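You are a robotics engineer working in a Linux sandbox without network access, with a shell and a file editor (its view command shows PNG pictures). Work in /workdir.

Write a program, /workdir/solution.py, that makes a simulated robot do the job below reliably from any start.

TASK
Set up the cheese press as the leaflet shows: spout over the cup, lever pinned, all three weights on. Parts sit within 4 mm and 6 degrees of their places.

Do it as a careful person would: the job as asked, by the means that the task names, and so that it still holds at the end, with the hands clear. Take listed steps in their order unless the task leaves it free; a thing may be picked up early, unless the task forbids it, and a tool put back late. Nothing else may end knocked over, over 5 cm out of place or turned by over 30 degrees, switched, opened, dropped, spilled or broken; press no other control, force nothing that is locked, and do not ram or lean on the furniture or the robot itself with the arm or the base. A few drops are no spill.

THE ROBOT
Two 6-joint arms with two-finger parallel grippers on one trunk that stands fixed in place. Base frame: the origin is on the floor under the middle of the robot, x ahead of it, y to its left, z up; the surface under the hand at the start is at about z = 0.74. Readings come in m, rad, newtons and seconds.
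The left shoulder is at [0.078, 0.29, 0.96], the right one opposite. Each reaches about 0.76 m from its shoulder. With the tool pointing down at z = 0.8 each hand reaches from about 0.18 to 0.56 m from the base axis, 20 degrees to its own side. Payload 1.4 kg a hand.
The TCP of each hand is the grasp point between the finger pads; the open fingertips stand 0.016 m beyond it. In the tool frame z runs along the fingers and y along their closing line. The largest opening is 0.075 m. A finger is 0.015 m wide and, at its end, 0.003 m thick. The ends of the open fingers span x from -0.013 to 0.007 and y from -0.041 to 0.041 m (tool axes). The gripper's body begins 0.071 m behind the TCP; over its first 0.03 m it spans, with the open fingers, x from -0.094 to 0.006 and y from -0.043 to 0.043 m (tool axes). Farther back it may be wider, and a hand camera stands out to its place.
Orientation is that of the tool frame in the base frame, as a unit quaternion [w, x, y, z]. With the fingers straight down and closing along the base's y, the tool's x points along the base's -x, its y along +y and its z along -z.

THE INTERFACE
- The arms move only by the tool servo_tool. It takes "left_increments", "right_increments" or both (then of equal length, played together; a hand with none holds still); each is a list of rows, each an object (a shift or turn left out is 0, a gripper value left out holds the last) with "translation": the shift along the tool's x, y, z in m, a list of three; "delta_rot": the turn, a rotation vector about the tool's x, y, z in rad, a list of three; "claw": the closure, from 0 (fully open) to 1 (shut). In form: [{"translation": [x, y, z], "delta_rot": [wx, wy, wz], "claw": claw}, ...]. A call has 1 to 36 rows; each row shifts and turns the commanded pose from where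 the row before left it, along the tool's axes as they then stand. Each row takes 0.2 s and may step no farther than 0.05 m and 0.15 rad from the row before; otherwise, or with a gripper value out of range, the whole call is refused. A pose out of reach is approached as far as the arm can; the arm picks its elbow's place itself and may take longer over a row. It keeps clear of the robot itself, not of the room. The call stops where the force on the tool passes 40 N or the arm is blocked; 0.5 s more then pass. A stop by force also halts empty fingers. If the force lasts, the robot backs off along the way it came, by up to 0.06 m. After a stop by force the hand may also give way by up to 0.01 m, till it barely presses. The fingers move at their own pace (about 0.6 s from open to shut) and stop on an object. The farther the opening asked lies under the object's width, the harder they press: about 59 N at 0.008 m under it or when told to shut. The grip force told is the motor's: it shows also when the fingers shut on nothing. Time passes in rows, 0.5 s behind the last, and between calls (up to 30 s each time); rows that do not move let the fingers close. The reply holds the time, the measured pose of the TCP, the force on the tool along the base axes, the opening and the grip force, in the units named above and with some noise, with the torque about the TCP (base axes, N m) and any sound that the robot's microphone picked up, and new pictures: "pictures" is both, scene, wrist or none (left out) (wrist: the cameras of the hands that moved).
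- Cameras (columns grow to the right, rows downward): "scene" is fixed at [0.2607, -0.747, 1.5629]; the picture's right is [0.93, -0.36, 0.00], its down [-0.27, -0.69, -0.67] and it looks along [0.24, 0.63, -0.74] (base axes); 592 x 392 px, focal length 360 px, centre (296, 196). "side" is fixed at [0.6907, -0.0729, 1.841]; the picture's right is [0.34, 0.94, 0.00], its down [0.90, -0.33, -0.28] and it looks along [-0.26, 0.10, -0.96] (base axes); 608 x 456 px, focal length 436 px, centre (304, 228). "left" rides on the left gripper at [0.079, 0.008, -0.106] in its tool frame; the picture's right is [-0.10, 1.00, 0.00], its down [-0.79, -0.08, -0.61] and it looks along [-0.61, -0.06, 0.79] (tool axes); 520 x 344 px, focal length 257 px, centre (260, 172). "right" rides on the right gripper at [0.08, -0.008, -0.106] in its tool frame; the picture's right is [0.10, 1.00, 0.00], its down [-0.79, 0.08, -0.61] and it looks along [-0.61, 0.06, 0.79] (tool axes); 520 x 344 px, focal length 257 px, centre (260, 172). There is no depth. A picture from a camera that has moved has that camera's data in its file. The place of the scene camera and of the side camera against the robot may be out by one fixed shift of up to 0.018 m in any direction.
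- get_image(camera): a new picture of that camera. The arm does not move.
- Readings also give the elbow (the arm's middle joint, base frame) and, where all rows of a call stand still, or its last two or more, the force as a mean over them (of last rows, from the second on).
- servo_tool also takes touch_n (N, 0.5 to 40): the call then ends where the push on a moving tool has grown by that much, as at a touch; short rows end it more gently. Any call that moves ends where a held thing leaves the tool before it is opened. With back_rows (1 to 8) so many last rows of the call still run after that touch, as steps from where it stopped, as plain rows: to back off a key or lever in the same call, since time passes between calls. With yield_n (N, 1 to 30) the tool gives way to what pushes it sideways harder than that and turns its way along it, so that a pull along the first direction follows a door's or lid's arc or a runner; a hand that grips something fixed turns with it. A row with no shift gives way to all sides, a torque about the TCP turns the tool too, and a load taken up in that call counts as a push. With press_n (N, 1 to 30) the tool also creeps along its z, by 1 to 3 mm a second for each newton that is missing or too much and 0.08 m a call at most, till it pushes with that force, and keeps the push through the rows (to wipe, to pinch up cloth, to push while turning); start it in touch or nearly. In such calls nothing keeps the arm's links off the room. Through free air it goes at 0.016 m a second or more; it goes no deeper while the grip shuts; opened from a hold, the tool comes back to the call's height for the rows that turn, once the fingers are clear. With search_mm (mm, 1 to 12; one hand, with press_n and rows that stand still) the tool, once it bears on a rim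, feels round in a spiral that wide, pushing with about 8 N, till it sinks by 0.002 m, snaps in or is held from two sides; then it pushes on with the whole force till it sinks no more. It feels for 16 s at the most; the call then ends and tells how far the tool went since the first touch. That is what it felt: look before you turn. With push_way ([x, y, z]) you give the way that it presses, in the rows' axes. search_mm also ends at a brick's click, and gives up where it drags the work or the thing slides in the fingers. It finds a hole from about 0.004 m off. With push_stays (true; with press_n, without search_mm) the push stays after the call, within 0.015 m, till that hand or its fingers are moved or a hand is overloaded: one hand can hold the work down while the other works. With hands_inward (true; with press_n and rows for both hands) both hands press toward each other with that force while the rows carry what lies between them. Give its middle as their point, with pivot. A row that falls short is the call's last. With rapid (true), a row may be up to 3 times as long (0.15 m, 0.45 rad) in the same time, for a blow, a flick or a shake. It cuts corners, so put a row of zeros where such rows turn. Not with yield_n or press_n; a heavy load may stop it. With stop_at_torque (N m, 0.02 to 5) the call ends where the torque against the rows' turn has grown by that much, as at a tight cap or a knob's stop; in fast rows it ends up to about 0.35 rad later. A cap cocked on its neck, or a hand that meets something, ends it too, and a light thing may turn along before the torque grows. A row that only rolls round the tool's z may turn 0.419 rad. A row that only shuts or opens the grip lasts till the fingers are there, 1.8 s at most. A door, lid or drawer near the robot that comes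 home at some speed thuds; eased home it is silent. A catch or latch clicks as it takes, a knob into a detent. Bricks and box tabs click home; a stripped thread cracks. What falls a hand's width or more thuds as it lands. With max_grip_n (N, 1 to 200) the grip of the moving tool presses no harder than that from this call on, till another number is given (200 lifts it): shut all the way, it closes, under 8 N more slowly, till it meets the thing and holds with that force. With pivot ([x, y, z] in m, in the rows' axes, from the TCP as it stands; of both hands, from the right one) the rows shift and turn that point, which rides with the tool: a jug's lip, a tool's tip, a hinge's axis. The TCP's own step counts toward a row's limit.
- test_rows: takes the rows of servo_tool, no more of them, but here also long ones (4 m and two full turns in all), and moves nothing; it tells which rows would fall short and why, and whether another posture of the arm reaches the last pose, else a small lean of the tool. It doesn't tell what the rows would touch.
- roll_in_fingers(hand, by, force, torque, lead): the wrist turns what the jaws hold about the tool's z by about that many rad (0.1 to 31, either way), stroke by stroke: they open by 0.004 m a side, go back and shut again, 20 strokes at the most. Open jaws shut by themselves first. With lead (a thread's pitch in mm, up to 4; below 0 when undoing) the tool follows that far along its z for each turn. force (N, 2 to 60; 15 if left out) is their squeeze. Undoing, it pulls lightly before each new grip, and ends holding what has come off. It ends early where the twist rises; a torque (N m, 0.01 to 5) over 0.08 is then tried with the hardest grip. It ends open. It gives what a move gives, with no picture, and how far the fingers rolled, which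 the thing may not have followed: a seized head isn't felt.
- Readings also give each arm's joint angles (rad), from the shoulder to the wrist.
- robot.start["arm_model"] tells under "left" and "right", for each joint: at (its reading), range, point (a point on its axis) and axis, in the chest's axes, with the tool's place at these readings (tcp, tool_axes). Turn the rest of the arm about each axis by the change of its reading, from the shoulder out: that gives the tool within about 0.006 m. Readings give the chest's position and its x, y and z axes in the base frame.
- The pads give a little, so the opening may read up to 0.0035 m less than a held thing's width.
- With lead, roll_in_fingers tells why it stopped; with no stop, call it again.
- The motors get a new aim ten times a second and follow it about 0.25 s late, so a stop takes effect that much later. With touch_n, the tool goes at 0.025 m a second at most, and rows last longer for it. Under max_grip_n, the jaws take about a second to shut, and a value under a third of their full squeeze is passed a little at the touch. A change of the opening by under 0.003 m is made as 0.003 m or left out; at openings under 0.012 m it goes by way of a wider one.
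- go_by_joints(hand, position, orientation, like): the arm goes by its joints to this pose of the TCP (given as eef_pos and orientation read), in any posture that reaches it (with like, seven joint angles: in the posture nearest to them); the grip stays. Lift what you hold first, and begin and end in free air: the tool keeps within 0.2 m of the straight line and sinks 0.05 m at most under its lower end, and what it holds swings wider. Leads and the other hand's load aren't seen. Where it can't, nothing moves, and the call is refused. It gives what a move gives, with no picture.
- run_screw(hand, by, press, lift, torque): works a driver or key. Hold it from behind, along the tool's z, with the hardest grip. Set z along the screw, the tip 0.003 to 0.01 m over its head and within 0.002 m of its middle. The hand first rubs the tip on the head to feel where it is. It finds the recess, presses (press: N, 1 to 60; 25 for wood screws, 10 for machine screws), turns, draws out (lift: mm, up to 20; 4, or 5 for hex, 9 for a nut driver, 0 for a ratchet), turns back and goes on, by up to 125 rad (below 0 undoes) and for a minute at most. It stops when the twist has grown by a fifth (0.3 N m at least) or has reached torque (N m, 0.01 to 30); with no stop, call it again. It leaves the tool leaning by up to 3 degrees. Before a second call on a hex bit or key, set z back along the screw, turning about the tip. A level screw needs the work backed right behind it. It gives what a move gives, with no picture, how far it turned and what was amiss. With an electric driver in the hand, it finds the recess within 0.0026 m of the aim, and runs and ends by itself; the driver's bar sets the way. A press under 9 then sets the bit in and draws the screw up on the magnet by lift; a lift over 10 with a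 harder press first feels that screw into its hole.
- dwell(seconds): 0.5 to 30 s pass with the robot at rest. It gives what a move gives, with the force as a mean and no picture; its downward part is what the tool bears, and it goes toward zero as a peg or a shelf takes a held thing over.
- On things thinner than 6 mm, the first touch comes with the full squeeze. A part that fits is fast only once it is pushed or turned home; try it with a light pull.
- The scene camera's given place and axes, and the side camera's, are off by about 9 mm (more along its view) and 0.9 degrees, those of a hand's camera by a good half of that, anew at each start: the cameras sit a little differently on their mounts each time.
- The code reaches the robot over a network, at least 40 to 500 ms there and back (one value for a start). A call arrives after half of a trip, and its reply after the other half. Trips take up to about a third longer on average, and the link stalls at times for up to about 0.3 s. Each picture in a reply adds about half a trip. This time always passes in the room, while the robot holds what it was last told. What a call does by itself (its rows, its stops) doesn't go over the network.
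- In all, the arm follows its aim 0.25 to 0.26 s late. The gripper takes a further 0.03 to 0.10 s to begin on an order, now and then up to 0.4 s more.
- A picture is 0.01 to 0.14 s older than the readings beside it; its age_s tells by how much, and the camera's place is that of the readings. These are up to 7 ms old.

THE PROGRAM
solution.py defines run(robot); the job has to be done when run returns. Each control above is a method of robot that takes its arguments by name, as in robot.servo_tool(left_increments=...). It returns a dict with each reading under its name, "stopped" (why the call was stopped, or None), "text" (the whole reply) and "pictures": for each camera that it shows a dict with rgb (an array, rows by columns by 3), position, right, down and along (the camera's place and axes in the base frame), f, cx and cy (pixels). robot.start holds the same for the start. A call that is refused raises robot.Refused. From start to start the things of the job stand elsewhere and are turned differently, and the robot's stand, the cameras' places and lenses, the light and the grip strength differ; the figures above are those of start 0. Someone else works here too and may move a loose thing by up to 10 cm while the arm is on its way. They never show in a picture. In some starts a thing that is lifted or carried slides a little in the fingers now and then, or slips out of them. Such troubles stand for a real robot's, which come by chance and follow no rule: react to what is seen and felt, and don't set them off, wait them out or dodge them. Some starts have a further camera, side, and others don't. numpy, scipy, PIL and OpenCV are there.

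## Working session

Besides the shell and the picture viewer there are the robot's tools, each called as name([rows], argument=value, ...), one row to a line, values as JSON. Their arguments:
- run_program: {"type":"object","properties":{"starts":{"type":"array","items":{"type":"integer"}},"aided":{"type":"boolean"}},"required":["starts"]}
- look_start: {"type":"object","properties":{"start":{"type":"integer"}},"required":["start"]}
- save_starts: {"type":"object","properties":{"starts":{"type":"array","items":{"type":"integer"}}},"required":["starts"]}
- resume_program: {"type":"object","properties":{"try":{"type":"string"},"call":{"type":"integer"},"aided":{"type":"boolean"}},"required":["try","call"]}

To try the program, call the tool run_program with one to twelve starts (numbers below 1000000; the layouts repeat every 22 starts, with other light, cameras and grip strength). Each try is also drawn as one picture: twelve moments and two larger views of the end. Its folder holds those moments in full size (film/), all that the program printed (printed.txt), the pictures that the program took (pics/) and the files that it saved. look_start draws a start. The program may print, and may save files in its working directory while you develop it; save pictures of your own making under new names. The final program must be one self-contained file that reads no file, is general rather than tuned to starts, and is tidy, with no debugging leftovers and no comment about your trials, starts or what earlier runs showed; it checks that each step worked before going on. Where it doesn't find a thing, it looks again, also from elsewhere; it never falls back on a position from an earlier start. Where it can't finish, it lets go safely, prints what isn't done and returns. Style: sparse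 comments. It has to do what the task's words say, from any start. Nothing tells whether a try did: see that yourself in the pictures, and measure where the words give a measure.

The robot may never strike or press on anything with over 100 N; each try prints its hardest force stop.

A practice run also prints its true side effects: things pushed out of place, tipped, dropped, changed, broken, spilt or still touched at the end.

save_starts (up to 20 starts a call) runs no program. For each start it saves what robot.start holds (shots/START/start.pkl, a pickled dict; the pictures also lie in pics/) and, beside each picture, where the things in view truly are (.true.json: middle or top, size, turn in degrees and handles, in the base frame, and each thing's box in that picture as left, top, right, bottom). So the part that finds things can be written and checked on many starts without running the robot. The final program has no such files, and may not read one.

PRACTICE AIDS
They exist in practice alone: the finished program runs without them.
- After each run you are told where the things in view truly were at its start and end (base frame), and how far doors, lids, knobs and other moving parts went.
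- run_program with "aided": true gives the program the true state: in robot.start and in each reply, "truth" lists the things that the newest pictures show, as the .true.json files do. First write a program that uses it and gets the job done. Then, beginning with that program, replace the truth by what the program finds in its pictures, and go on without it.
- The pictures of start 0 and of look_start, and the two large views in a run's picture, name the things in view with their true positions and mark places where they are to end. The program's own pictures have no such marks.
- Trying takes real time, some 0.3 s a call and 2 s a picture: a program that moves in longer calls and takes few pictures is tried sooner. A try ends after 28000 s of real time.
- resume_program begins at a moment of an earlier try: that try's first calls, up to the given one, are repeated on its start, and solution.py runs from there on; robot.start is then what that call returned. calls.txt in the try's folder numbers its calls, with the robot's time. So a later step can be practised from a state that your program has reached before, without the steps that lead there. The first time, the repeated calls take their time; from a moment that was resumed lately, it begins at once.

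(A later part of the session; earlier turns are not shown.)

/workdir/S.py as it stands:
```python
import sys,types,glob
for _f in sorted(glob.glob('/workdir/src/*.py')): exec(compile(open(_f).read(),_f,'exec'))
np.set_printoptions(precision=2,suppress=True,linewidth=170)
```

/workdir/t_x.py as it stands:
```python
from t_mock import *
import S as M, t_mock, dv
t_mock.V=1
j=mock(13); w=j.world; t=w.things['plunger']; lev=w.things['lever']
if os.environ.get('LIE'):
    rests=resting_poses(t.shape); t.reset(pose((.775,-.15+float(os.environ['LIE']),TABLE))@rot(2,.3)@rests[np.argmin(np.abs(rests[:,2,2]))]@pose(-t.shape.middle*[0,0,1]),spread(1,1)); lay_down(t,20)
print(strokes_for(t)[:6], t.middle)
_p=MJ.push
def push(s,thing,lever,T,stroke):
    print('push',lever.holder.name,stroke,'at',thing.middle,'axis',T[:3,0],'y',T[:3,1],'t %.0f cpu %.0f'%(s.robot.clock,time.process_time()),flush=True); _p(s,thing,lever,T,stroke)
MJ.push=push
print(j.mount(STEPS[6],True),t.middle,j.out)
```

```bash
cd /workdir && cat src/j_job.py
```

```text
# ------------------------------------------------------------------ the job

class Step:
    """Where a part belongs on its support, how deep it goes in and with how much play; in mm and degrees."""

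    def __init__(self, name, support, at, depth, play, marks=((0, 0, 0),), way=-Z, lean=0, watched=False, squeeze=200):
        self.name, self.support, self.at, self.way = name, support, shift(*at), way
        self.depth, self.play, self.marks = depth * MM, play * MM, np.array(marks) * MM
        self.lean, self.watched, self.squeeze = lean * DEG, watched, squeeze


STEPS = [
    Step('cup', 'base', (0, -113, 5.5), 4.2, 2.0, squeeze=14),
    Step('pan', 'base', (0, 0, 48), 7, 1.3),
    Step('mold', 'pan', (0, 0, 4.5), 4.5, 1.3),
    Step('follower', 'mold', (0, 0, 37.3), 21.5, 2),
    Step('post', 'base', (90, 0, 26), 22, 1.5, [(0, -17, 0), (0, 17, 0)], lean=6.5, watched=True),
    Step('bar', 'base', (0, 0, 140), 68, 1.5, [(-90, 0, 0), (90, 0, 0)], watched=True),
    Step('plunger', 'bar', (0, 0, -16.5), 34.5, 1.5, [(-10, 0, 0), (10, 0, 0)], lean=6.5),
    Step('lever', 'base', (56, 0, 177), 31, 1.5, [(-146, 0, 0), (34, 0, 0)], watched=True),
    Step('pin', 'base', (-90, -8, 187), 42, 1.2, [(0, 33, 0), (0, 13, 0)], Y, watched=True),
    Step('spindle', 'lever', (145, 0, 1), 19, 1.2, lean=9, watched=True),
    *[Step(f'weight {n + 1}', 'spindle', (0, 0, 22 + 15 * n), 58 - 15 * n, 1.8) for n in range(3)]]
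HOVER = 0.022
LEVER = Step('lever', 'base', (56, 0, 177), 0, 0, [(-146, 0, 10)])


class Fit:
    """A held part on its way into its place."""

    stride, nudging = 11 * MM, 2.5

    def __init__(self, job, thing, step, berth):
        self.job, self.thing, self.step, self.berth = job, thing, step, berth
        self.arm, self.other = thing.holder, job.world.other(thing.holder)
        self.support, self.watched = job.world.things[step.support], False
        self.turn = thing.turns[turn_of(inv(berth.grip @ thing.local) @ thing.turns).argmin()]
        self.axes = job.seat(step)[:3, :3]
        self.way = self.axes @ step.way

    def target(self, gap, offset=EYE):
        return self.job.seat(self.step, gap) @ offset @ self.turn @ inv(self.thing.local)

    @property
    def marks(self):
        return apply(self.thing.local @ inv(self.turn), self.step.marks)

    @property
    def gap(self):
        return -(apply(inv(self.job.seat(self.step)) @ self.arm.tool, self.marks) - self.step.marks).mean(0) @ self.step.way

    def line_up(self, gap, within, most, offset=EYE):
        weights = np.eye(3) - 0.75 * bool(gap) * np.outer(self.way, self.way)
        self.job.bring(self.arm, self.target(gap, offset), within, self.marks, most, weights)

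    def move(self, gap, offset=EYE, push=0.0, sideways=np.zeros(3)):
        return {self.arm: (self.target(gap, offset), push * self.way + self.axes @ sideways, self.marks.mean(0))}

    def observe(self):
        """Looks at the part and its support; tells whether the part was seen."""
        lever = self.job.world.things['lever']
        self.support.unsettle((0.15, 0.15, 0.05), (0.02, 0.02, 0.05))
        if self.thing.kind in ('spindle', 'weight'):
            lever.loosen(spread(0.1, (0.3, 0.3, 0.05)), lever.pose @ shift(-100, 0, 10))
        wanted = [self.support] + [self.other.held] * bool(self.other.held)
        seen = self.job.watch_load(self.arm, *wanted, free=self.gap > self.step.depth)
        seen = self.watched and self.thing in self.job.look(self.other, self.thing, *wanted) or seen
        if not self.job.world.base.known:
            raise Trouble('the base has moved')
        return seen

    def tip_in(self):
        """Leans the part so that a corner dips into the hole, and slides it against the far walls."""
        depth, arm = self.step.depth, self.arm
        sides = unit(grid((-1, 1), (-1, 1), (0,)))
        leans = nudge(np.c_[0 * sides, np.cross(Z, sides) * self.step.lean])
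        Q = arm.solve(self.target(depth, leans))
        k = np.argmin(np.minimum(strain(Q) + crowding(Room(arm).clearance(Q)), 50) + arm.world.random.random(4))
        start = pose(-sides[k] * (1.8 * MM + 0.1 * np.abs(self.step.marks).max())) @ leans[k]
        self.line_up(depth + 6 * MM, MM, 4, start)
        self.job.shove([self.move(depth - 4 * MM, start), self.move(depth - 2 * MM, start, 2)])
        self.job.shove([self.move(depth - 2 * MM, leans[k], 2, 4 * sides[k]),
                        self.move(depth - 5 * MM, between(EYE, leans[k], 2)[0], 3)])
        return self.gap < depth - 3 * MM

    def sway(self, gap, push, side):
        """A move that swings the part's tip to one side, about the mouth of the hole."""
        step = self.step
        mouth = pose(step.marks.mean(0) - step.way * max(step.depth - gap, 0))
        swing = nudge(np.r_[0, 0, 0, np.cross(step.way, side) * 1.5 * DEG])
        return self.move(gap, mouth @ swing @ inv(mouth), push, self.nudging * side)

    def press(self, push, wiggle=False):
        gap, across = self.gap - np.sign(push) * 2 * MM, np.cross(self.step.way, X)
        angles = self.arm.world.random.uniform(0, 7) + 1.05 * np.arange(8 * wiggle)
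        moves = [self.sway(gap, push, math.cos(a) * across + math.sin(a) * X) for a in angles]
        self.job.shove(moves + [self.sway(gap, push, 0 * X)], 0.006)
        self.job.shove([self.sway(self.gap - np.sign(push) * MM, 0, 0 * X)], 0.006)

    def slide(self, goal, patience=4):
        """Moves the part in or out, pressing and wiggling where it sticks; tells whether it got to that gap."""
        sign, stalls = np.sign(self.gap - goal), 0
        for _ in range(24):
            before, lead = self.gap, self.arm.lead
            left = sign * (before - goal)
            if left < 2.5 * MM or stalls > patience:
                break
            if stalls:
                self.press(sign * max(stalls, 2), stalls > 1)
                stalls = 0 if sign * (before - self.gap) > 1.5 * MM else stalls + 1
            else:
                stride = min(self.stride, max(6 * MM, left - 3 * MM), left + 2 * MM)
                self.job.glide(self.arm, self.target(before - sign * stride), 0.5, 4 * MM)
                if sign * (before - self.gap) < 0.4 * stride:
                    self.arm.lead, stalls = lead, 1
        return left < 2.5 * MM

    def sink(self):
        home = self.slide(0)
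        if home:
            self.press(1.5)
        return home

    def prepare(self, again):
        if self.step.watched or again:
            self.watched |= self.job.spot(self.other, self.thing, self.step, self.job.seat(self.step, self.step.depth) @ self.turn)

    def enter(self):
        step = self.step
        self.line_up(step.depth + 9 * MM, 2 * MM, 2)
        if not self.observe():
            self.job.unsure = True
            raise Trouble('it is not seen in the hand')
        if self.thing.reversed:
            raise Trouble('it is the wrong way round')
        lead = self.arm.lead
        if not step.lean:
            self.line_up(step.depth + 4 * MM, 0.5 * step.play, 5)
        if not step.lean or self.tip_in():
            self.sink()
        for last in (False, True):
            self.arm.lead = lead
            self.job.glide(self.arm, self.arm.tool, 0)
            self.observe()
            if last or not 3 * MM < self.gap < step.depth - 3 * MM or not self.sink():
                return self.gap < 3 * MM

    def withdraw(self):
        """Draws the part out again, or leaves it where it is stuck."""
        with suppress(Trouble):
            if self.slide(self.step.depth + 6 * MM):
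                return self.job.glide(self.arm, self.target(self.step.depth + HOVER), 0.3, 0.008)
        self.job.set_free(self.arm, self.berth, self.job.world.base)
        raise Trouble('it is stuck')

    def run(self):
        job = self.job
        job.travel(self.arm, self.arm.solve(self.target(self.step.depth + HOVER)))
        seen = self.observe()
        if not seen:
            job.check_load(self.arm)
        for attempt in range(4):
            try:
                self.prepare(attempt or not seen)
                if self.enter():
                    break
            except Trouble:
                if self.arm.emptied or self.gap > self.step.depth + 3 * MM:
                    raise
                if self.gap < 3 * MM:
                    break
                self.withdraw()
                raise
            self.withdraw()
        else:
            raise Trouble('it does not go in')
        job.set_free(self.arm, self.berth, self.support)
        seen = [self.thing in job.look(arm, self.thing, self.support) for arm in (self.arm, self.other)[:1 + self.watched]]
        if not (any(seen) and job.in_place(self.thing, self.step)):
            self.thing.unsettle(1.5, 2)
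            self.thing.known = bool(job.look_over([self.thing], self.support, 2))


class PinFit(Fit):
    """Once the pin is in the front prong, the other hand holds the lever level until the pin has passed through it."""

    stride, nudging = 8 * MM, 1.5

    def observe(self):
        self.job.cradle()
        return super().observe()

    def take_lever(self):
        job, lever = self.job, self.job.world.things['lever']
        room = Room(self.other, [lever], self.arm.solve(self.target(0)))
        fits = berths(self.other, lever, lever.pose, grips_for(lever), 0.01 * UP, room=room)
        cost = fits.cost + 6 * np.abs(fits.grip[:, 0, 3] + 0.1) + job.dislike(lever.pose @ fits.grip)
        if np.isinf(cost.min()):
            raise Trouble('the lever cannot be held')
        job.take(self.other, lever, some(fits, cost.argmin()), 200)
        self.lever = Fit(job, lever, LEVER, self.other.berth)

    def lever_offset(self, right, up):
        """Moves the lever's hole by some millimetres; the lever rocks on the plunger."""
        return shift(right - 56) @ rot(1, up / 90) @ shift(56)

    def sway(self, gap, push, side):
        move = super().sway(gap, push, side)
        if self.other.held:
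            move.update(self.lever.move(0, self.tap @ self.lever_offset(2 * side[0], 2 * side[2]), 0, -1.2 * side))
        return move

    def thread(self):
        """Tries the lever at its reckoned place and round it, until the pin passes."""
        self.observe()
        self.take_lever()
        for n, tap in enumerate(((0, 0), (0, 0), (0, -2), (0, 2), (2, 0), (-2, 0))):
            self.tap = self.lever_offset(*tap)
            for _ in range(1 if n else 2):
                self.observe()
                self.lever.line_up(0, 0.6 * MM, 4, self.tap)
            if self.slide(19 * MM, 3) or self.gap < 24 * MM:
                break
            self.slide(34 * MM, 3)
        self.job.set_free(self.other, self.other.berth, self.job.world.base)
        self.lever.thing.fitted = True
        self.prepare(True)
        self.observe()
        return self.gap < 28 * MM

    def sink(self):
        return (self.gap < 28 * MM or self.slide(33.5 * MM) and self.thread()) and super().sink()


class Job(Pilot):
    unsure, shunned, reason = False, (), 'it would not stay'

    def seat(self, step, gap=0.0):
        T = self.world.things[step.support].pose @ pose(-gap * step.way) @ step.at
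        if step.support in ('pan', 'mold'):
            T = pose(np.r_[self.world.base.pose[:2, 3] - T[:2, 3], 0] / 2) @ T
        return T

    def misfit(self, thing, step):
        """How far a part is from its place, by what angle it leans and by what angle it is turned."""
        off = inv(self.seat(step)) @ thing.pose
        axis = 1 if thing.kind == 'pin' else 2
        centre = np.zeros(3) if thing.kind == 'pan' else thing.shape.middle
        return (norm(apply(off, centre) - centre), math.acos(min(off[axis, axis], 1)),
                turn_of(off @ thing.turns).min() if len(thing.turns) < 3 else 0.0)

    def in_place(self, thing, step, within=3.5 * MM):
        far, lean, turn = self.misfit(thing, step)
        return (thing.known and far < within + 4 * MM * (thing.kind == 'lever') and turn < 5 * DEG
                and lean < (3 if step.depth < 8 * MM else 5.5) * DEG)

    def cradle(self):
        """Takes in that the forks keep the lever in line."""
        self.world.assume(self.world.things['lever'], self.world.base, self.seat(LEVER), spread((50, 0.6, 50), (2, 20, 0.3)))

    def settle(self, thing, step):
        """Takes in that a part is in its place."""
        thing.fitted, seat = True, self.seat(step)
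        thing.attach(self.world.things[step.support])
        if thing.kind == 'lever':
            self.cradle()
        elif thing.kind not in ('pin', 'spindle'):
            level = seat @ thing.turns[turn_of(inv(thing.pose) @ seat @ thing.turns).argmin()]
            self.world.assume(thing, thing.parent, level, spread((step.play / MM,) * 2 + (1,), (0.5, 0.5, 90)))

    def dislike(self, tools):
        """A cost for the poses near those at which a grip has just failed."""
        return sum(1.5 * ((turn_of(inv(T) @ tools) < 0.3) & (norm(T[:3, 3] - tools[:, :3, 3], axis=1) < 0.03)) for T in self.shunned)

    def take(self, arm, thing, berth, squeeze):
        """Goes round a thing, watching it on the way, and grips it; a hand that holds it lets go."""
        def target(gap):
            return thing.pose @ pose(gap * berth.way) @ berth.grip

        planned, seen, giver = target(0), False, thing.holder
        self.shunned += planned,
        self.travel(arm, arm.solve(target(STANDOFF)), berth.opening)
        for gap, within in ((0.02, 3 * MM), (0, 1.3 * MM)):
            seen |= thing in self.look(arm, thing)
            off = twist_of(inv(planned) @ target(0))
            if not thing.known or norm(off[:3]) > 7 * MM or norm(off[3:]) > 9 * DEG:
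                if gap == 0:
                    self.glide(arm, pose(planned[:3, :3] @ inv(berth.grip)[:3, :3] @ berth.way * STANDOFF) @ planned)
                self.shunned = ()
                raise Trouble('it has moved')
            if not seen:
                thing.known = bool(thing.holder) or thing.fitted
                raise Trouble('it is not to be seen')
            self.bring(arm, target(gap), within)
        self.grip(arm, 0, max_grip_n=squeeze)
        T = thing.pose
        if not -5.5 * MM < arm.width - berth.width < 4 * MM:
            self.let_go(arm, berth, T)
            thing.unsettle(5, 5)
            raise Trouble('the grip is amiss')
        if giver:
            self.grip(giver, giver.berth.opening, max_grip_n=200)
            giver.held = None
        self.hold(arm, thing, berth)
        self.shunned = ()
        if giver:
            self.let_go(giver, giver.berth, T)

    def hold(self, arm, thing, berth):
        """Takes in that the thing is now centred between this hand's fingers."""
        thing.attach(arm)
        thing.local = thing.local @ berth.grip @ inv(berth.held)
        thing.loosen(spread((1, 2.5, 1), (2.5, 2, 2.5)), arm.tool)
        A = adjoint(berth.held)
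        slack_y = 1.5 if berth.width < 6 * MM else 0.4
        self.world.assume(thing, arm, arm.tool @ inv(berth.held), A @ spread((8, slack_y, 8), (3 * slack_y, 20, 3 * slack_y)) @ A.T)
< truncated lines 319-328 >
...   thing = arm.held
        if arm.emptied:
            raise Trouble('it has slipped out')
        seen = thing in self.look(arm, thing, self.world.base, *others)
        return free and thing.share < GOOD_SHARE and regain(self.views[-1], thing) or seen

    def check_load(self, arm):
        """Makes sure how the held thing sits; if need be, the other hand comes to look."""
        thing, other = arm.held, self.world.other(arm)
        self.watch_load(arm)
        if thing.share < GOOD_SHARE and self.face(other, [thing]):
            self.look(other, thing)
            if thing.share < GOOD_SHARE:
                regain(self.views[-1], thing)
            self.park(other)

    def spot(self, arm, thing, step, T):
        """Brings the free hand's camera to where it best sees the part meet its support."""
        world, worker = self.world, thing.holder
        support, marks = world.things[step.support], apply(T, step.marks)
        lateral, centre = np.eye(3) - 0.7 * np.outer(*[support.pose[:3, :3] @ step.way] * 2), marks.mean(0)
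        shifts = np.concatenate([lateral @ np.c_[np.eye(3), -skew(mark - centre)] for mark in marks])

        def information(eye):
            doubt = 0
            for each, turn in ((thing, 15), (support, 0.3)):
                sight = eye.sight(each.shape, each.pose, eye.screens(each), 200)
                A = sight.rates(np.zeros(6))[2] @ adjoint(inv(each.pose) @ pose(centre))
                weight = 0.05 * sight.weight * np.exp(-(cdist(apply(each.pose, sight.rows[:, 0]), marks).min(1) / 0.055) ** 2)
                doubt = doubt + np.linalg.inv(A.T @ (A * weight[:, None]) + np.linalg.inv(spread(10, turn)))
            return np.linalg.inv(doubt)

        own = information(Eye(world, worker, worker.tool, worker.width)) + np.linalg.inv(spread(2, 2))
        path = worker.solve(np.array([self.seat(step, gap) for gap in (0, step.depth / 2)]) @ inv(self.seat(step)) @ T @ inv(thing.local))
        path = path[slack(path) > 0]
        beads = body_beads(worker.frames(path), WIDEST).reshape(-1, 3)
        return self.view_from(
            arm, viewpoints(arm, marks, 0.15, 0.34),
            lambda eye, _: 1 / np.trace(shifts @ np.linalg.solve(own + information(eye), shifts.T)),
            (beads, np.tile(GIRTH, len(path))) if len(path) else None)

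    def set_free(self, arm, berth, parent=None):
        thing, arm.held = arm.held, None
        T = arm.tool @ inv(berth.grip)
        self.glide(arm, arm.tool, 0)
        thing.attach(parent)
        thing.unsettle(1, 1.5)
        self.let_go(arm, berth, T)

    def put_down(self, arm, thing, T, berth):
        """Sets the held thing on the table at the pose T."""
        turn = berth.grip @ thing.local
        self.travel(arm, arm.solve(shift(z=35) @ T @ berth.grip))
        self.check_load(arm)
        with suppress(Trouble):
            self.bring(arm, shift(z=8) @ T @ turn @ inv(thing.local), 2 * MM)
            self.glide(arm, shift(z=-6) @ T @ turn @ inv(thing.local), 0, 4 * MM)
        self.set_free(arm, berth)
        lay_down(thing, 3)
        if thing not in self.look(arm, thing):
            thing.known = False
            self.seek(thing, thing.middle)

    def hand_over(self, giver, thing, move, squeeze):
        self.travel(giver, giver.solve(move.at @ inv(thing.local)))
        self.check_load(giver)
        giver.berth = move.berth
        self.take(self.world.other(giver), thing, move.second, squeeze)

    def convey(self, thing, move, lift, squeeze):
        """Makes a planned move, unless only the last part of the way is left; tells whether it did."""
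        arm = move.arm
        self.park(self.world.other(arm))
        if not thing.holder:
            self.take(arm, thing, move.first, squeeze)
            self.glide(arm, pose(lift) @ arm.tool, 0.5, 0.01)
            self.check_load(arm)
        elif move.kind == 'relay':
            self.put_down(arm, thing, move.at, move.berth)
            self.unsure = False
        elif move.kind == 'handover':
            self.hand_over(arm, thing, move, squeeze)
        else:
            return False
        return True

    def choose(self, thing, goal, carry, lift, fitters):
        """Plans the next move, with more grips to choose from if the usual ones won't do."""
        for thing.awkward in (False, True):
            move = plan(thing, goal, carry, lift, fitters, self.dislike)
            if move and move.cost < 9:
                break
        return move

    def advance(self, thing, step, aside):
        """Makes the next move that brings a part nearer to its place, or aside; tells whether it has been laid aside."""
        world, seat, holder = self.world, self.seat(step), thing.holder
        carry = -(seat[:3, :3] @ step.way) * (step.depth + HOVER)
        lodged = world.things[step.support].fitted or step.support == 'base'
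        lift = carry if lodged and norm(thing.pose[:3, 3] - seat[:3, 3]) < step.depth + 0.01 else LIFT
        fitters = [] if aside or self.unsure else [world.left] if thing.kind == 'pin' else world.arms
        move = self.choose(thing, seat, carry, lift, fitters) or holder and self.choose(thing, seat, carry, lift, [])
        if not move:
            if holder or np.isfinite(effort(thing)) or not (self.make_room(thing) or self.rake(thing)):
                thing.known = bool(holder)
                raise Trouble('no way to grip it')
        elif not self.convey(thing, move, lift, step.squeeze):
            (PinFit if thing.kind == 'pin' else Fit)(self, thing, step, move.berth).run()
            if not self.in_place(thing, step):
                raise Trouble('it is not in its place')
        return aside and holder and not thing.holder

    def locate(self, *things):
        for thing in (self.world.base, *things):
            if not thing.known:
                self.seek(thing, thing.middle if thing.middle[2] > 0.7 else None)

    def mount(self, step, aside=False):
        """Brings a part to its place, or out of the way, whatever happens to it meanwhile."""
        thing, troubles, self.shunned = self.world.things[step.name], 0, ()
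        for _ in range(24):
            try:
                self.locate(thing)
                if thing.reversed:
                    thing.reset(thing.local @ END_FOR_END, spread(1, 0.5), thing.parent)
                    thing.votes = 8.0
                if not aside and not thing.holder and self.in_place(thing, step):
                    self.settle(thing, step)
                    return True
                if self.advance(thing, step, aside):
                    return True
            except Trouble as trouble:
                self.recover(thing, trouble)
                troubles += 1
                self.unsure |= troubles % 3 == 0 and bool(thing.holder)
            if troubles > (2 if aside and not thing.holder else 9):
                break
        return False

    def recover(self, thing, trouble):
        self.reason = trouble
        for arm in self.world.arms:
            held = arm.held
            if held and arm.emptied:
                held.attach(None)
                arm.held, held.known, self.unsure = None, False, False
            elif held and held is not thing:
                with suppress(Trouble):
                    self.set_free(arm, arm.berth, self.world.base)
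                held.fitted = True

    def loose(self):
        return [(step, thing) for step in STEPS for thing in [self.world.things[step.name]] if thing.known and not thing.fitted]

    def make_room(self, thing):
        """Lays aside the nearest loose part that hinders a grip on a thing; tells whether there was one."""
        others = sorted([pair for pair in self.loose() if pair[1] is not thing], key=lambda pair: norm(pair[1].middle - thing.middle))
        for n, (step, _) in enumerate(others[:5]):
            if np.isfinite(effort(thing, [other for _, other in others[:n + 1]])):
                return np.isfinite(effort(others[n][1])) and self.mount(step, True)
        return False

    def push(self, thing, lever, T, stroke):
        """Brings the held lever to the pose T behind a thing and makes the first part of a stroke, with the other hand watching."""
        arm, other, before, way = lever.holder, self.world.other(lever.holder), thing.middle, unit(stroke)
        self.travel(arm, arm.solve(shift(z=25) @ T @ inv(lever.local)))
        self.watch_load(arm, thing)
        path = arm.solve(pose(np.array([0 * way, 0.06 * way])) @ T @ inv(lever.local))
        watched = self.face(other, [thing], (body_beads(arm.frames(path), WIDEST).reshape(-1, 3), np.tile(GIRTH, 2)))
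        if watched:
            self.look(other, thing, lever)
        if not thing.known or norm(thing.middle - before) > 0.01:
            raise Trouble('it has moved')
        T = pose((thing.middle - before) * (1, 1, 0)) @ T @ inv(lever.local)
        tip = max(apply(lever.local, grid((-0.163, 0.163), (0,), (0.01,))), key=norm)
        self.bring(arm, shift(z=5) @ T, 2 * MM, tip[None])
        for length in (0.01, 0.03, 0.05):
            self.glide(arm, pose(length * way) @ T, 0.4, 3 * MM)
        self.glide(arm, pose(0.03 * way + 0.02 * UP) @ T, 0)
        thing.local = pose(0.04 * way) @ thing.local
        thing.unsettle((5, 5, 0), (0, 0, 15))
        thing.known = watched and thing in self.look(other, thing) and thing.share > GOOD_SHARE

    def rake(self, thing):
        """Pushes a thing that no hand can grip to a handier place, with the end of the lever; tells whether it is there."""
        step, lever = next((pair for pair in self.loose() if pair[1].kind == 'lever'), (None, thing))
        for _ in range(30 * (lever is not thing)):
            try:
                self.locate(lever, thing)
                found = effort(thing, [other for _, other in self.loose()]) > 5 and sweep(thing, lever)
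                move = found and self.choose(lever, *found, LIFT, self.world.arms)
                if not move:
                    break
                if not self.convey(lever, move, LIFT, step.squeeze):
                    self.push(thing, lever, *found)
            except Trouble as trouble:
                self.recover(lever, trouble)
        return lever is not thing and bool(lever.holder) and self.mount(step, True)

    def clear_the_way(self):
        """Lays aside the parts that the growing press would put out of reach."""
        world, places, built, gone = self.world, {'base': self.world.base.pose}, [], []
        for step in STEPS:
            thing = world.things[step.name]
            if built and thing.known and not thing.fitted and effort(thing, gone, built) > min(effort(thing) + 3, 30):
                self.mount(step, True)
            places[step.name] = places[step.support] @ step.at
            built.append((thing.shape, places[step.name]))
            gone.append(thing)

    def unburden(self, thing):
        """Lays aside what lies on a part."""
        for step, other in self.loose():
            if thing.known and other is not thing:
                P = apply(pose(np.outer((0.3, 0.6, 1), LIFT)) @ thing.pose, thing.shape.probes)
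                if gaps_to(other.shape, other.pose, P, 0).min() < 0:
                    self.mount(step, True)

    def look_over(self, things, beside, least=1):
        """Looks at some things from fresh places, until each was seen so many times; gives those that were seen."""
        counts = dict.fromkeys(things, 0)
        for arm in self.world.arms * 2:
            wanted = [thing for thing in things if counts[thing] < least and thing.known]
            if wanted:
                self.park(self.world.other(arm))
                if self.face(arm, wanted):
                    for thing in set(self.look(arm, beside, *wanted)) & set(wanted):
                        counts[thing] += 1
        return [thing for thing in things if counts[thing] and thing.known]

    def mind_the_spout(self):
        """Turns the pan back, under whatever it bears, if it has been knocked round."""
        pan, step = self.world.things['pan'], STEPS[1]
        for _ in range(3):
            if not pan.fitted or self.misfit(pan, step)[2] < 4 * DEG:
                return
            move = self.choose(pan, self.seat(step), 0 * UP, 0 * UP, self.world.arms)
            with suppress(Trouble):
                if move and move.kind == 'fit':
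                    self.park(self.world.other(move.arm))
                    self.take(move.arm, pan, move.first, 30)
                    for _ in range(2):
                        for T in between(pan.pose, self.seat(step), 1 + int(self.misfit(pan, step)[2] / 0.1)):
                            self.bring(move.arm, T @ inv(pan.local), 1.5 * MM, most=3)
                        self.watch_load(move.arm, free=False)
            if pan.holder:
                self.set_free(move.arm, move.berth, self.world.base)
                pan.fitted = True
                self.look(move.arm, pan, self.world.base)

    def inspect(self):
        """Looks the press over; a part that is not in its place counts as loose again."""
        things = [self.world.things[step.name] for step in STEPS]
        for thing in things:
            thing.unsettle(0.3, 0.2)
        seen = self.look_over(things, self.world.base)
        self.mind_the_spout()
        for step, thing in zip(STEPS, things):
            thing.known = thing in seen
            thing.fitted = self.in_place(thing, step, 5 * MM)

    def assemble(self):
        things = [self.world.things[step.name] for step in STEPS]
        self.clear_the_way()
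        for _ in range(3):
            for n, (step, thing) in enumerate(zip(STEPS, things)):
                if not thing.fitted:
                    if n and any(later.fitted for later in things[n:]):
                        raise Trouble(f'the {step.name} has shifted')
                    self.unburden(thing)
                    if not self.mount(step):
                        raise Trouble(f'{step.name}: {self.reason}')
                    self.mind_the_spout()
            self.inspect()
            if all(thing.fitted for thing in things):
                return

    def finish(self):
        """Lays down whatever is still held and takes the hands away."""
        for step in STEPS:
            if self.world.things[step.name].holder:
                self.mount(step, True)
        for arm in self.world.arms * 2:
            with suppress(Trouble):
                if arm.held:
                    self.set_free(arm, arm.berth)
                self.park(arm)


def run(robot):
    job = Job(robot)
    try:
        job.survey()
        job.assemble()
    except Trouble as trouble:
        print('Stopped:', trouble)
    job.finish()
    missing = [step.name for step in STEPS if not job.world.things[step.name].fitted]
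    print('Not done: ' + ', '.join(missing) if missing else 'The press is set up.')
```

```bash
cd /workdir && export OMP_NUM_THREADS=1 OPENBLAS_NUM_THREADS=1 && (LIE=0 timeout 500 python t_x.py > /tmp/lie.txt 2>&1 &) ; timeout 500 python t_mock.py 13 0 5 16 2>&1 | tail -30; sleep 5; tail -40 /tmp/lie.txt
```

```text
L13 1038s cpu 44 left [] | ASIDE plunger | ASIDE lever | TROUBLE spindle: it does not go in @run<_r<advance
L0 646s cpu 37 left [] | 
L5 652s cpu 35 left [] | 
L16 763s cpu 32 left [] | 
[[-0.11 -0.07  0.  ]
 [-0.07 -0.04  0.  ]
 [-0.03 -0.02  0.  ]] [ 0.78 -0.15  0.75]
push right [-0.11 -0.07  0.  ] at [ 0.78 -0.15  0.75] axis [ 0.31  0.04 -0.95] y [0.94 0.13 0.31] t 87 cpu 25
push right [-0.04 -0.02  0.  ] at [ 0.74 -0.17  0.75] axis [ 0.31  0.02 -0.95] y [0.95 0.05 0.31] t 106 cpu 28
True [ 0.26 -0.28  0.78] ['ASIDE plunger', 'take lev r 0', 'down lev r 14', 'take lev l 43', 'take lev r 64', 'SEEK plunger', 'SEEK plunger', 'ASIDE lever', 'TROUBLE lever: no way to grip it @advance', 'TROUBLE lever: no way to grip it @advance', 'TROUBLE lever: no way to grip it @advance', 'TROUBLE lever: no way to grip it @advance', 'TROUBLE lever: no way to grip it @advance', 'TROUBLE lever: no way to grip it @advance', 'TROUBLE lever: no way to grip it @advance', 'TROUBLE lever: no way to grip it @advance', 'TROUBLE lever: no way to grip it @advance', 'TROUBLE lever: no way to grip it @advance', 'TROUBLE plunger: no way to grip it @advance', 'SEEK plunger', 'take plu r 123', 'down plu r 138']
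```

```bash
cd /workdir && cat src/h_plan.py
```

```text
# ------------------------------------------------------------ planning grips

X, Y, Z = np.eye(3)
STANDOFF, LIFT = 0.055, 0.045 * UP
DEEP, MIDDLE, TIP, EDGE = (-2, 0, 0), (-1, 0, 6), (1.5, 0, 9.5), (-3, 0, 11)

# point between the pads, closing line, width, spots on the pad that may meet the point, cost
PINCHES = {
    'cup': [((0, 0, 23), X, 52.7, [DEEP, MIDDLE], 0), ((0, 0, 10), X, 51.2, [MIDDLE], 2)],
    'pan': [((*(59.15 * way[:2]), 12.5), way, 3.5, [(-4, 0, 8), TIP], 0) for way in rot(2, np.arange(24) * 15 * DEG)[:, :3, 0]]
    + [((0, -80, 6.5), X, 20, [TIP], 3)],
    'mold': [((42.8, 0, z), X, 5, [(-4, 0, 8), TIP], cost) for z, cost in ((47, 0), (50, 0.2))]
    + [((40, 0, 29.4), Z, 58.8, [DEEP], 3)],
    'follower': [((0, 0, 23), X, 31.8, [MIDDLE, TIP], 0), ((30, 0, 5.9), Z, 11.8, [MIDDLE], 3)],
    'post': [((0, 0, z), way, width, [DEEP], cost) for z, cost in ((55, 0.2), (78, 0), (100, 0.1))
             for way, width in ((X, 34), (Y, 46))] + [
        ((0, 0, z), way, width, [DEEP], cost) for z, cost in ((134, 0.6), (165, 1.5)) for way, width in ((X, 22), (Y, 34))],
    'bar': [((x, 0, 11), Y, 52, [MIDDLE, TIP], x / 90) for x in (0, 25, 55)]
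    + [((45, y, 9), Z, 18, [MIDDLE], 0) for y in (-13, 13)] + [((110, 0, 11), X, 16.2, [TIP], 2)],
    'plunger': [((0, 0, z), way, width, [DEEP], cost) for z, cost in ((56, 0), (62, 0.1), (68, 0.4))
                for way, width in ((X, 22), (Y, 34))]
    + [((0, 0, 25), way, 20, [DEEP, MIDDLE], 1) for way in (X, Y)],
    'lever': [((x, 0, z), Y, 14, spots, abs(x) / 90 + cost) for x in (-90, -45, 0, 45, 90)
              for z, spots, cost in ((11, [MIDDLE, TIP], 0), (15, [TIP], 0.8))]
    + [((x, 0, 10), Z, 20, [MIDDLE, TIP], abs(x) / 200) for x in (-101, -11, 85)],
    'pin': [((0, -23, 0), X, 20, [MIDDLE, TIP], 0), ((0, -23, 1.5), X, 20, [TIP], 0.2), ((0, 12, 0), X, 7.8, [TIP], 2.5)],
    'spindle': [((0, 0, z), X, 8.6, [DEEP, MIDDLE, TIP], cost) for z, cost in ((38, 0.1), (50, 0), (68, 0.5))]
    + [((0, 0, 8), X, 7.6, [MIDDLE, TIP], 2), ((0, 0, 20.5), X, 40, [MIDDLE], 2.5)],
    'weight': [((0, 0, z), X, 52, [MIDDLE, TIP], cost) for z, cost in ((8, 0), (10.5, 0.2), (12.5, 1.2))]
    + [((17, 0, 7.5), Z, 15, [MIDDLE], 1)],
}
Grips = namedtuple('Grips', 'poses widths costs')
SKEWABLE = {'post': 2, 'plunger': 2, 'lever': 0}  # the axis about which closing fingers may turn it square
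Berth = namedtuple('Berth', 'cost grip width opening way held')
Move = namedtuple('Move', 'cost arm first kind at berth second', defaults=(None,))


def some(rows, index):
    return type(rows)(*(column[index] for column in rows))


def grips_for(thing):
    return pinches(thing, thing.awkward)


@functools.lru_cache(None)
def pinches(thing, finely):
    """Poses of the tool, in a thing's frame, in which the fingers fit round it."""
    rows, angles = [], np.arange(0, 360, 5 if finely else 15) * DEG
    for point, way, width, spots, cost in PINCHES[thing.kind]:
        across = unit(np.cross(way, Z)) if abs(way[2]) < 0.5 else X
        at = pose(np.array(point) * MM, np.c_[across, way, np.cross(across, way)])
        for (rank, spot), flip, angle in itertools.product(enumerate(spots + [EDGE] * finely), (0, math.pi), angles):
            rows.append((at @ rot(1, angle) @ rot(2, flip) @ inv(shift(*spot)), width * MM, cost + 0.15 * rank + 2 * (spot is EDGE)))
    grips = Grips(*map(np.array, zip(*rows)))
    shut, parted = (gaps_to(thing.shape, EYE, hand_beads(grips.poses, grips.widths + more), HAND[:, 3])
                    for more in (0, 14 * MM))
    grips = some(grips._replace(costs=grips.costs + np.maximum(-shut / MM - 0.5, 0) * 0.3), (shut > -2.5 * MM) & (parted > MM))
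    twins = cdist((thing.turns[len(thing.turns) // 2] @ grips.poses).reshape(-1, 16), grips.poses.reshape(-1, 16))
    return some(grips, ~np.tril(twins < 1e-6, -1).any(1))


def strain(Q):
    room = slack(Q)
    return np.where(room > 0.05, 2 * np.maximum(1 - room / 0.35, 0) ** 2 + 0.03 * ((Q[..., 4] - HALF) ** 2 + Q[..., 5] ** 2), np.inf)


def crowding(gaps, least=2.5 * MM):
    cost = 2 * np.maximum(1 - gaps / (13 * MM), 0) ** 2 + 2 * np.maximum(least - gaps, 0) / MM
    return np.where(gaps > least - 3 * MM, cost, np.inf)


def berths(arm, thing, T, grips, carry, askew=False, room=None):
    """For each grip, the best way to take or leave a thing at the pose T, from which it moves by carry."""
    room, count = room or Room(arm, [thing], arm.world.other(arm).home), len(grips.costs)
    angles = np.array((0, -14, 14, -27, 27) if askew and thing.kind in SKEWABLE else (0,)) * DEG
    centre = pose(thing.shape.middle)
    skews = centre @ rot(SKEWABLE.get(thing.kind, 2), np.repeat(angles, len(thing.turns))) @ inv(centre)
    held = np.tile(thing.turns, (len(angles), 1, 1))[:, None] @ grips.poses
    G, extra = skews[:, None] @ held, 9 * np.repeat(angles, len(thing.turns)) ** 2 + 0.5 * (turn_of(skews) > 0.1)
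    Q = arm.solve(pose(np.outer((0, 0.3, 0.65, 1), carry))[:, None, None] @ T @ G)
    cost = strain(Q).max(0) + extra[:, None]
    ok = np.isfinite(cost)
    cost[ok] += crowding(room.clearance(Q[0][ok], np.broadcast_to(grips.widths, ok.shape)[ok] + 12 * MM))
    turn = np.argsort(cost, axis=0)[:3 if count > 5 else 8]
    turn, index = (a[np.isfinite(cost[turn, np.arange(count)])] for a in np.broadcast_arrays(turn, np.arange(count)))
    best = Berth(np.full(count, np.inf), grips.poses.copy(), grips.widths, np.zeros(count), np.zeros((count, 3)),
                 grips.poses.copy())
    if not len(index):
        return best
    G, held, Q, widths = G[turn, index], held[turn, index], Q[:, turn, index], grips.widths[index]
    cost = strain(Q).max(0) + extra[turn] + 0.5 * crowding(room.clearance(Q, widths).min(0))
    for way, more in itertools.product((-G[:, :3, 2], np.tile(T[2, :3], (len(G), 1))), (32 * MM, 15 * MM)):
        path, opening = pose(np.multiply.outer((0, 0.22, 0.5, 1), way) * STANDOFF) @ G, np.minimum(widths + more, WIDEST)
        own = gaps_to(thing.shape, EYE, hand_beads(path, opening), HAND[:, 3]).min(0)
        Q = arm.solve(T @ path)
        Q[:, (own < -2 * MM) | np.isinf(cost)] = np.nan
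        total = (cost + 0.4 * crowding(own, MM) + crowding(room.clearance(Q, opening).min(0))
                 + 0.5 * strain(Q).max(0) + 0.2 * (more < 0.02))
        for i in np.flatnonzero(np.isfinite(total)):
            if total[i] < best.cost[index[i]]:
                for column, values in zip(best, (total, G, widths, opening, way, held)):
                    column[index[i]] = values[i]
    return best


def cheapest(grips, costs, most):
    """The best grips, each with its whole cost, and their numbers."""
    index = np.argsort(grips.costs + costs)[:most]
    index = index[np.isfinite(costs[index])]
    return some(grips._replace(costs=grips.costs + costs), index), index


def relays(thing, givers, takers, up=None):
    """Ways to put a thing down on the table, so that it can be taken again in a better grip; up is in its own axes."""
    rests, world, turns = resting_poses(thing.shape), thing.world, thing.turns
    rests = rests[apply(rests, thing.shape.probes)[..., 2].max(1) < 0.2]
    rest = rests[np.argmax(rests[:, 2, :3] @ (up if up is not None else X if thing.kind == 'spindle' else Z))]
    x, y, yaw = grid(np.arange(0.26, 0.56, 0.04), np.arange(-0.44, 0.45, 0.04),
                     np.arange(0, 360, 20 if len(turns) < 24 or abs(rest[2, 2]) < 0.9 else 360) * DEG).T
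    spots = pose(np.c_[x, y, 0 * x + TABLE]) @ rot(2, yaw) @ rest
    spots[:, :2, 3] -= apply(spots, thing.shape.centre[None])[:, 0, :2] - np.c_[x, y]
    P = apply(spots, thing.shape.skin[:40])
    gaps = clearances(thing, P)
    across, behind = apply(inv(world.base.pose), spots[:, :3, 3]).T[:2]
    index = np.flatnonzero((gaps > 0.02) & (world.top.beyond(P).max(1) < -0.02) & ((behind < -0.1) | (np.abs(across - 0.05) > 0.26)))
    index = world.random.permutation(index)[:500]
    spots, total, sides = spots[index], 0.5 * np.maximum(1 - gaps[index] / FAR, 0), []
    for ahead in () if takers else (0.05, 0.1, 0.15):
        total += 1 - clearances(thing, P[index] + ahead * X) / FAR
    parties = [(givers, shift(z=3)), (takers, EYE)][:1 + bool(takers)]
    for options, above_rest in parties:
        sides.append([])
        for arm, grips in options.items():
            above = (hand_beads(above_rest @ rest @ turns[:, None] @ grips.poses, grips.widths)[..., 2] - HAND[:, 3]).min(-1) > 0
            index = np.flatnonzero(above.any(0))[:10]
            if len(index):
                turn, k = np.nonzero(above[:, index])
                cost = strain(arm.solve(spots[:, None] @ turns[turn] @ grips.poses[index[k]])) + grips.costs[index[k]]
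                sides[-1].append((arm, index, cost.min(1)))
        total = total + np.min([cost for _, _, cost in sides[-1]] + [np.full(len(spots), np.inf)], axis=0)
    for _ in range(7):
        if not np.isfinite(total).any():
            return
        i, found = total.argmin(), []
        total += 1.0 * (norm(spots[:, :3, 3] - spots[i, :3, 3], axis=1) < 0.07)
        for (options, above_rest), side in zip(parties, sides):
            arm, index, _ = min(side, key=lambda option: option[2][i])
            grips = some(options[arm], index)
            fits = berths(arm, thing, above_rest @ spots[i], grips, 0.04 * UP)
            k = np.argmin(grips.costs + fits.cost)
            found.append((grips.costs[k] + fits.cost[k], arm, index[k], some(fits, k)))
        yield Move(sum(option[0] for option in found), found[0][1], found[0][2], 'relay', spots[i], found[0][3])


def handovers(thing, giver, gives, takes):
    """Ways to pass a thing to the other hand; the berths are those of the giver and of the taker."""
    world, turns = thing.world, thing.turns[::1 + len(thing.turns) // 12]
    taker, random, few = world.other(giver), world.random, np.r_[0:2 * len(FINGER_BEADS):2, -len(HAND_BEADS):0]
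    G = (turns[:, None] @ takes.poses).reshape(-1, 4, 4)
    widths, costs = np.tile(takes.widths, len(turns)), np.tile(takes.costs, len(turns))
    opening, steps = np.minimum(widths + 30 * MM, WIDEST), pose(np.outer((0, -0.5, -1), Z) * STANDOFF)[:, None]
    given = np.minimum(gives.widths + 24 * MM, WIDEST)
    path = hand_beads(G @ steps, opening)
    costs = costs + crowding(gaps_to(thing.shape, EYE, path, HAND[:, 3]).min(0), MM) / 3
    pairs = np.array([crowding(gaps_between(path[:, :, few], HAND[few, 3], hand_beads(T @ steps[:, 0], width)[:, few].reshape(-1, 3),
                                            np.tile(HAND[few, 3], 3)).min(0) / 1.7 - 6 * MM) + cost + costs
                      for T, width, cost in zip(gives.poses, given, gives.costs)])
    i, j = np.unravel_index(np.argsort(pairs, axis=None)[:60], pairs.shape)
    n = 2500
    tools = pose(random.uniform((0.3, -0.15, 0.86), (0.55, 0.15, 1.1), (n, 3))) @ heading(
        *random.uniform((-40, 10, -115), (90, 105, 115), (n, 3)).T * np.c_[[taker.side, 1, 1]])
    tools = tools[slack(taker.solve(tools)) > 0.25][:900]
    at = tools[:, None] @ inv(G[j])
    total = pairs[i, j] + strain(taker.solve(tools))[:, None] + strain(giver.solve(at @ gives.poses[i]))
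    total += (1 - at[..., 2, 2]) * (1 if thing.kind == 'mold' else 0.15)
    total += (4 * (tools[:, 2, 3] - 0.95) + (world.top.beyond(tools[:, :3, 3]) > -0.08))[:, None]
    rooms = [Room(arm, [thing], world.other(arm).home) for arm in (giver, taker)]
    for a, b in zip(*np.unravel_index(np.argsort(total + 0.3 * random.random(total.shape), axis=None)[:60], total.shape)):
        T, first, second = at[a, b], gives.poses[i[b]], G[j[b]]
        Q = [arm.solve(T @ grip @ steps[:, 0]) for arm, grip in ((giver, first), (taker, second))]
        if np.isinf(total[a, b] + strain(np.array(Q)).max()):
            continue
        P = body_beads(giver.frames(Q[0]), given[i[b]]), body_beads(taker.frames(Q[1]), opening[j[b]])
        gaps = [room.clearance(q, WIDEST).min() for room, q in zip(rooms, Q)]
        gaps += [rooms[0].gaps(apply(T, thing.shape.probes), 0)]
        gaps += [gaps_to(thing.shape, T, p[:, :LINKS], RADII[:LINKS]).min() for p in P]
        gaps += [gaps_between(p[:, :LINKS], GIRTH[:LINKS], o[0], GIRTH).min() + 0.012 for p, o in (P, P[::-1])]
        yield Move(total[a, b] + crowding(min(gaps) / 2.7, 6 * MM), giver, i[b], 'handover', T,
                   Berth(0, first, gives.widths[i[b]], given[i[b]], -first[:3, 2], first),
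                   Berth(0, second, widths[j[b]], opening[j[b]], -second[:3, 2], second))


def pickups(arm, thing, lift, room=None):
    """The grips in which an arm has a thing or can take it, and their berths."""
    if thing.holder:
        own = Grips(inv(thing.local)[None], np.array([arm.width]), np.zeros(1))
        return own, Berth(np.zeros(1), own.poses, own.widths, own.widths, Z[None], own.poses)
    return grips_for(thing), berths(arm, thing, thing.pose, grips_for(thing), lift, True, room)


def effort(thing, without=(), imagined=()):
    """What it would cost to pick a thing up without some things in its way, and with some other shapes."""
    costs = []
    for arm in thing.world.arms:
        room = Room(arm, [thing, *without], thing.world.other(arm).home)
        room.shapes += imagined
        grips, first = pickups(arm, thing, LIFT, room)
        costs.append((grips.costs + first.cost).min())
    return min(costs)


def strokes_for(thing):
    """Straight pushes that bring a thing on toward a handy place, the best first."""
    shifts = grid(np.arange(-30, 31), np.arange(-30, 31), (0,)) / 100
    at = thing.middle + shifts
    gaps = clearances(thing, apply(thing.pose, thing.shape.probes[::3]) + shifts[:, None])
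    gaps = np.minimum(gaps, -0.05 - thing.world.top.beyond(at)).reshape(61, 61)
    crowd = np.clip(1 - gaps / 0.025, 0, 5) ** 2
    far = np.min([norm((at - arm.foot[:3, 3])[:, :2], axis=1) for arm in thing.world.arms], 0).clip(0.55)
    rest, toll = (far + np.maximum(0.32 - at[:, 0], 0)).reshape(61, 61) + 0.1 * crowd, 0.001 + 0.004 * crowd
    for n in range(80):
        rest = np.minimum(rest, cv2.erode(rest, cv2.getStructuringElement(n % 2, (3, 3))) + toll)
    angles, lengths = grid(np.arange(0, 360, 5) * DEG, (0.04, 0.08, 0.13, 0.19)).T
    strokes = rot(2, angles)[:, :3, 0] * lengths[:, None]
    i, j, _ = np.round(30 + 100 * np.multiply.outer(np.linspace(0.1, 1, 12), strokes)).astype(int).transpose(2, 0, 1)
    gain = rest[30, 30] - rest[i[-1], j[-1]] - 70 * lengths * toll[i, j].mean(0)
    gain[gaps[i, j].min(0) < min(0.004, gaps[30, 30] - 2 * MM)] = 0
    return strokes[np.argsort(-gain)[:(gain > 0).sum()]]


def sweep(thing, lever):
    """A pose of the lever, and a stroke with which its end pushes a thing near its foot; None if there is none."""
    P, centre = apply(thing.pose, thing.shape.probes), apply(thing.pose, thing.shape.centre)
    tall, probes, options = P[:, 2].max() > TABLE + 0.04, lever.shape.probes, []
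    flank = grid((-90, 90), (8, 18, 28) + (40, 55) * (not tall), (0,))
    butt = grid((-22, 0, 22) + (158, 180, 202) * (not tall), (48, 60, 72), (-90, 90))
    yaw, slope, roll = np.r_[flank, butt].T * DEG
    attitudes = rot(2, yaw) @ rot(1, slope) @ rot(0, roll) @ shift(z=-10)
    for stroke in strokes_for(thing)[:30:2]:
        way = unit(stroke)
        for T in np.r_[attitudes, attitudes @ END_FOR_END]:
            T = rot(2, math.atan2(way[1], way[0])) @ T
            L = apply(T, probes)
            floor = L[:, 2].min()
            T = pose(np.r_[(centre - L[L[:, 2] < floor + 9 * MM].mean(0))[:2], TABLE + MM - floor]) @ T
            backs = pose(-np.outer(np.arange(0.01, 0.12, 0.003), way)) @ T
            T = backs[np.argmax(gaps_to(thing.shape, thing.pose, apply(backs, probes), 0) > 0.01)]
            path = apply(pose(np.outer(np.linspace(0, 1, 8), stroke + 0.01 * way)) @ T, probes)
            if min(gaps_to(t.shape, t.pose, path, 0).min() for t in thing.world.known() if t not in (thing, lever)) > 8 * MM:
                toil = 5 * bool(lever.holder) + min(
                    (berths(arm, lever, T, grips_for(lever), stroke).cost + grips_for(lever).costs).min() for arm in thing.world.arms)
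                if lever.holder:
                    toil = min(toil, berths(lever.holder, lever, T, pickups(lever.holder, lever, LIFT)[0], stroke).cost[0])
                options += [(toil - 20 * norm(stroke), T, stroke)] * int(np.isfinite(toil))
        if len(options) > 12 or any(option[0] < 0 for option in options):
            break
    return min(options, key=lambda option: option[0])[1:] if options else None


def plan(thing, goal, carry, lift, fitters, dislike=lambda tools: 0):
    """The best next move toward the goal, or None; its field 'first' is the berth at which to take the thing.

    Without fitters, the thing is only to be laid aside."""
    holder, moves, givers, firsts = thing.holder, [], {}, {}
    finals = {arm: berths(arm, thing, goal, grips_for(thing), carry) for arm in fitters}
    for arm in [holder] if holder else thing.world.arms:
        own, first = pickups(arm, thing, lift)
        first.cost[:] += dislike(thing.pose @ first.grip)
        givers[arm], numbers = cheapest(own, first.cost, 24)
        firsts[arm] = some(first, numbers)
        if arm in fitters:
            final = berths(arm, thing, goal, own, carry) if holder else finals[arm]
            cost = own.costs + first.cost + final.cost
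            k = cost.argmin()
            moves.append(Move(cost[k], arm, some(first, k), 'fit', goal, some(final, k)))
    if all(move.cost > (6 if holder else 3.5) for move in moves):
        takers = {arm: cheapest(grips_for(thing), finals[arm].cost, 30)[0] for arm in fitters}
        more = [move._replace(cost=move.cost + 2) for move in relays(thing, givers, takers)]
        for arm in givers:
            takes = takers.get(thing.world.other(arm))
            if takes and len(takes.costs) and len(givers[arm].costs):
                more += [move._replace(cost=move.cost + 3.5) for move in handovers(thing, arm, givers[arm], takes)]
        if thing.awkward and not any(np.isfinite(move.cost) for move in moves + more):
            more = list(relays(thing, givers, {}, thing.pose[2, :3]))
        moves += [move._replace(first=some(firsts[move.arm], move.first)) for move in more]
    return min((move for move in moves if np.isfinite(move.cost)), key=lambda move: move.cost, default=None)
```

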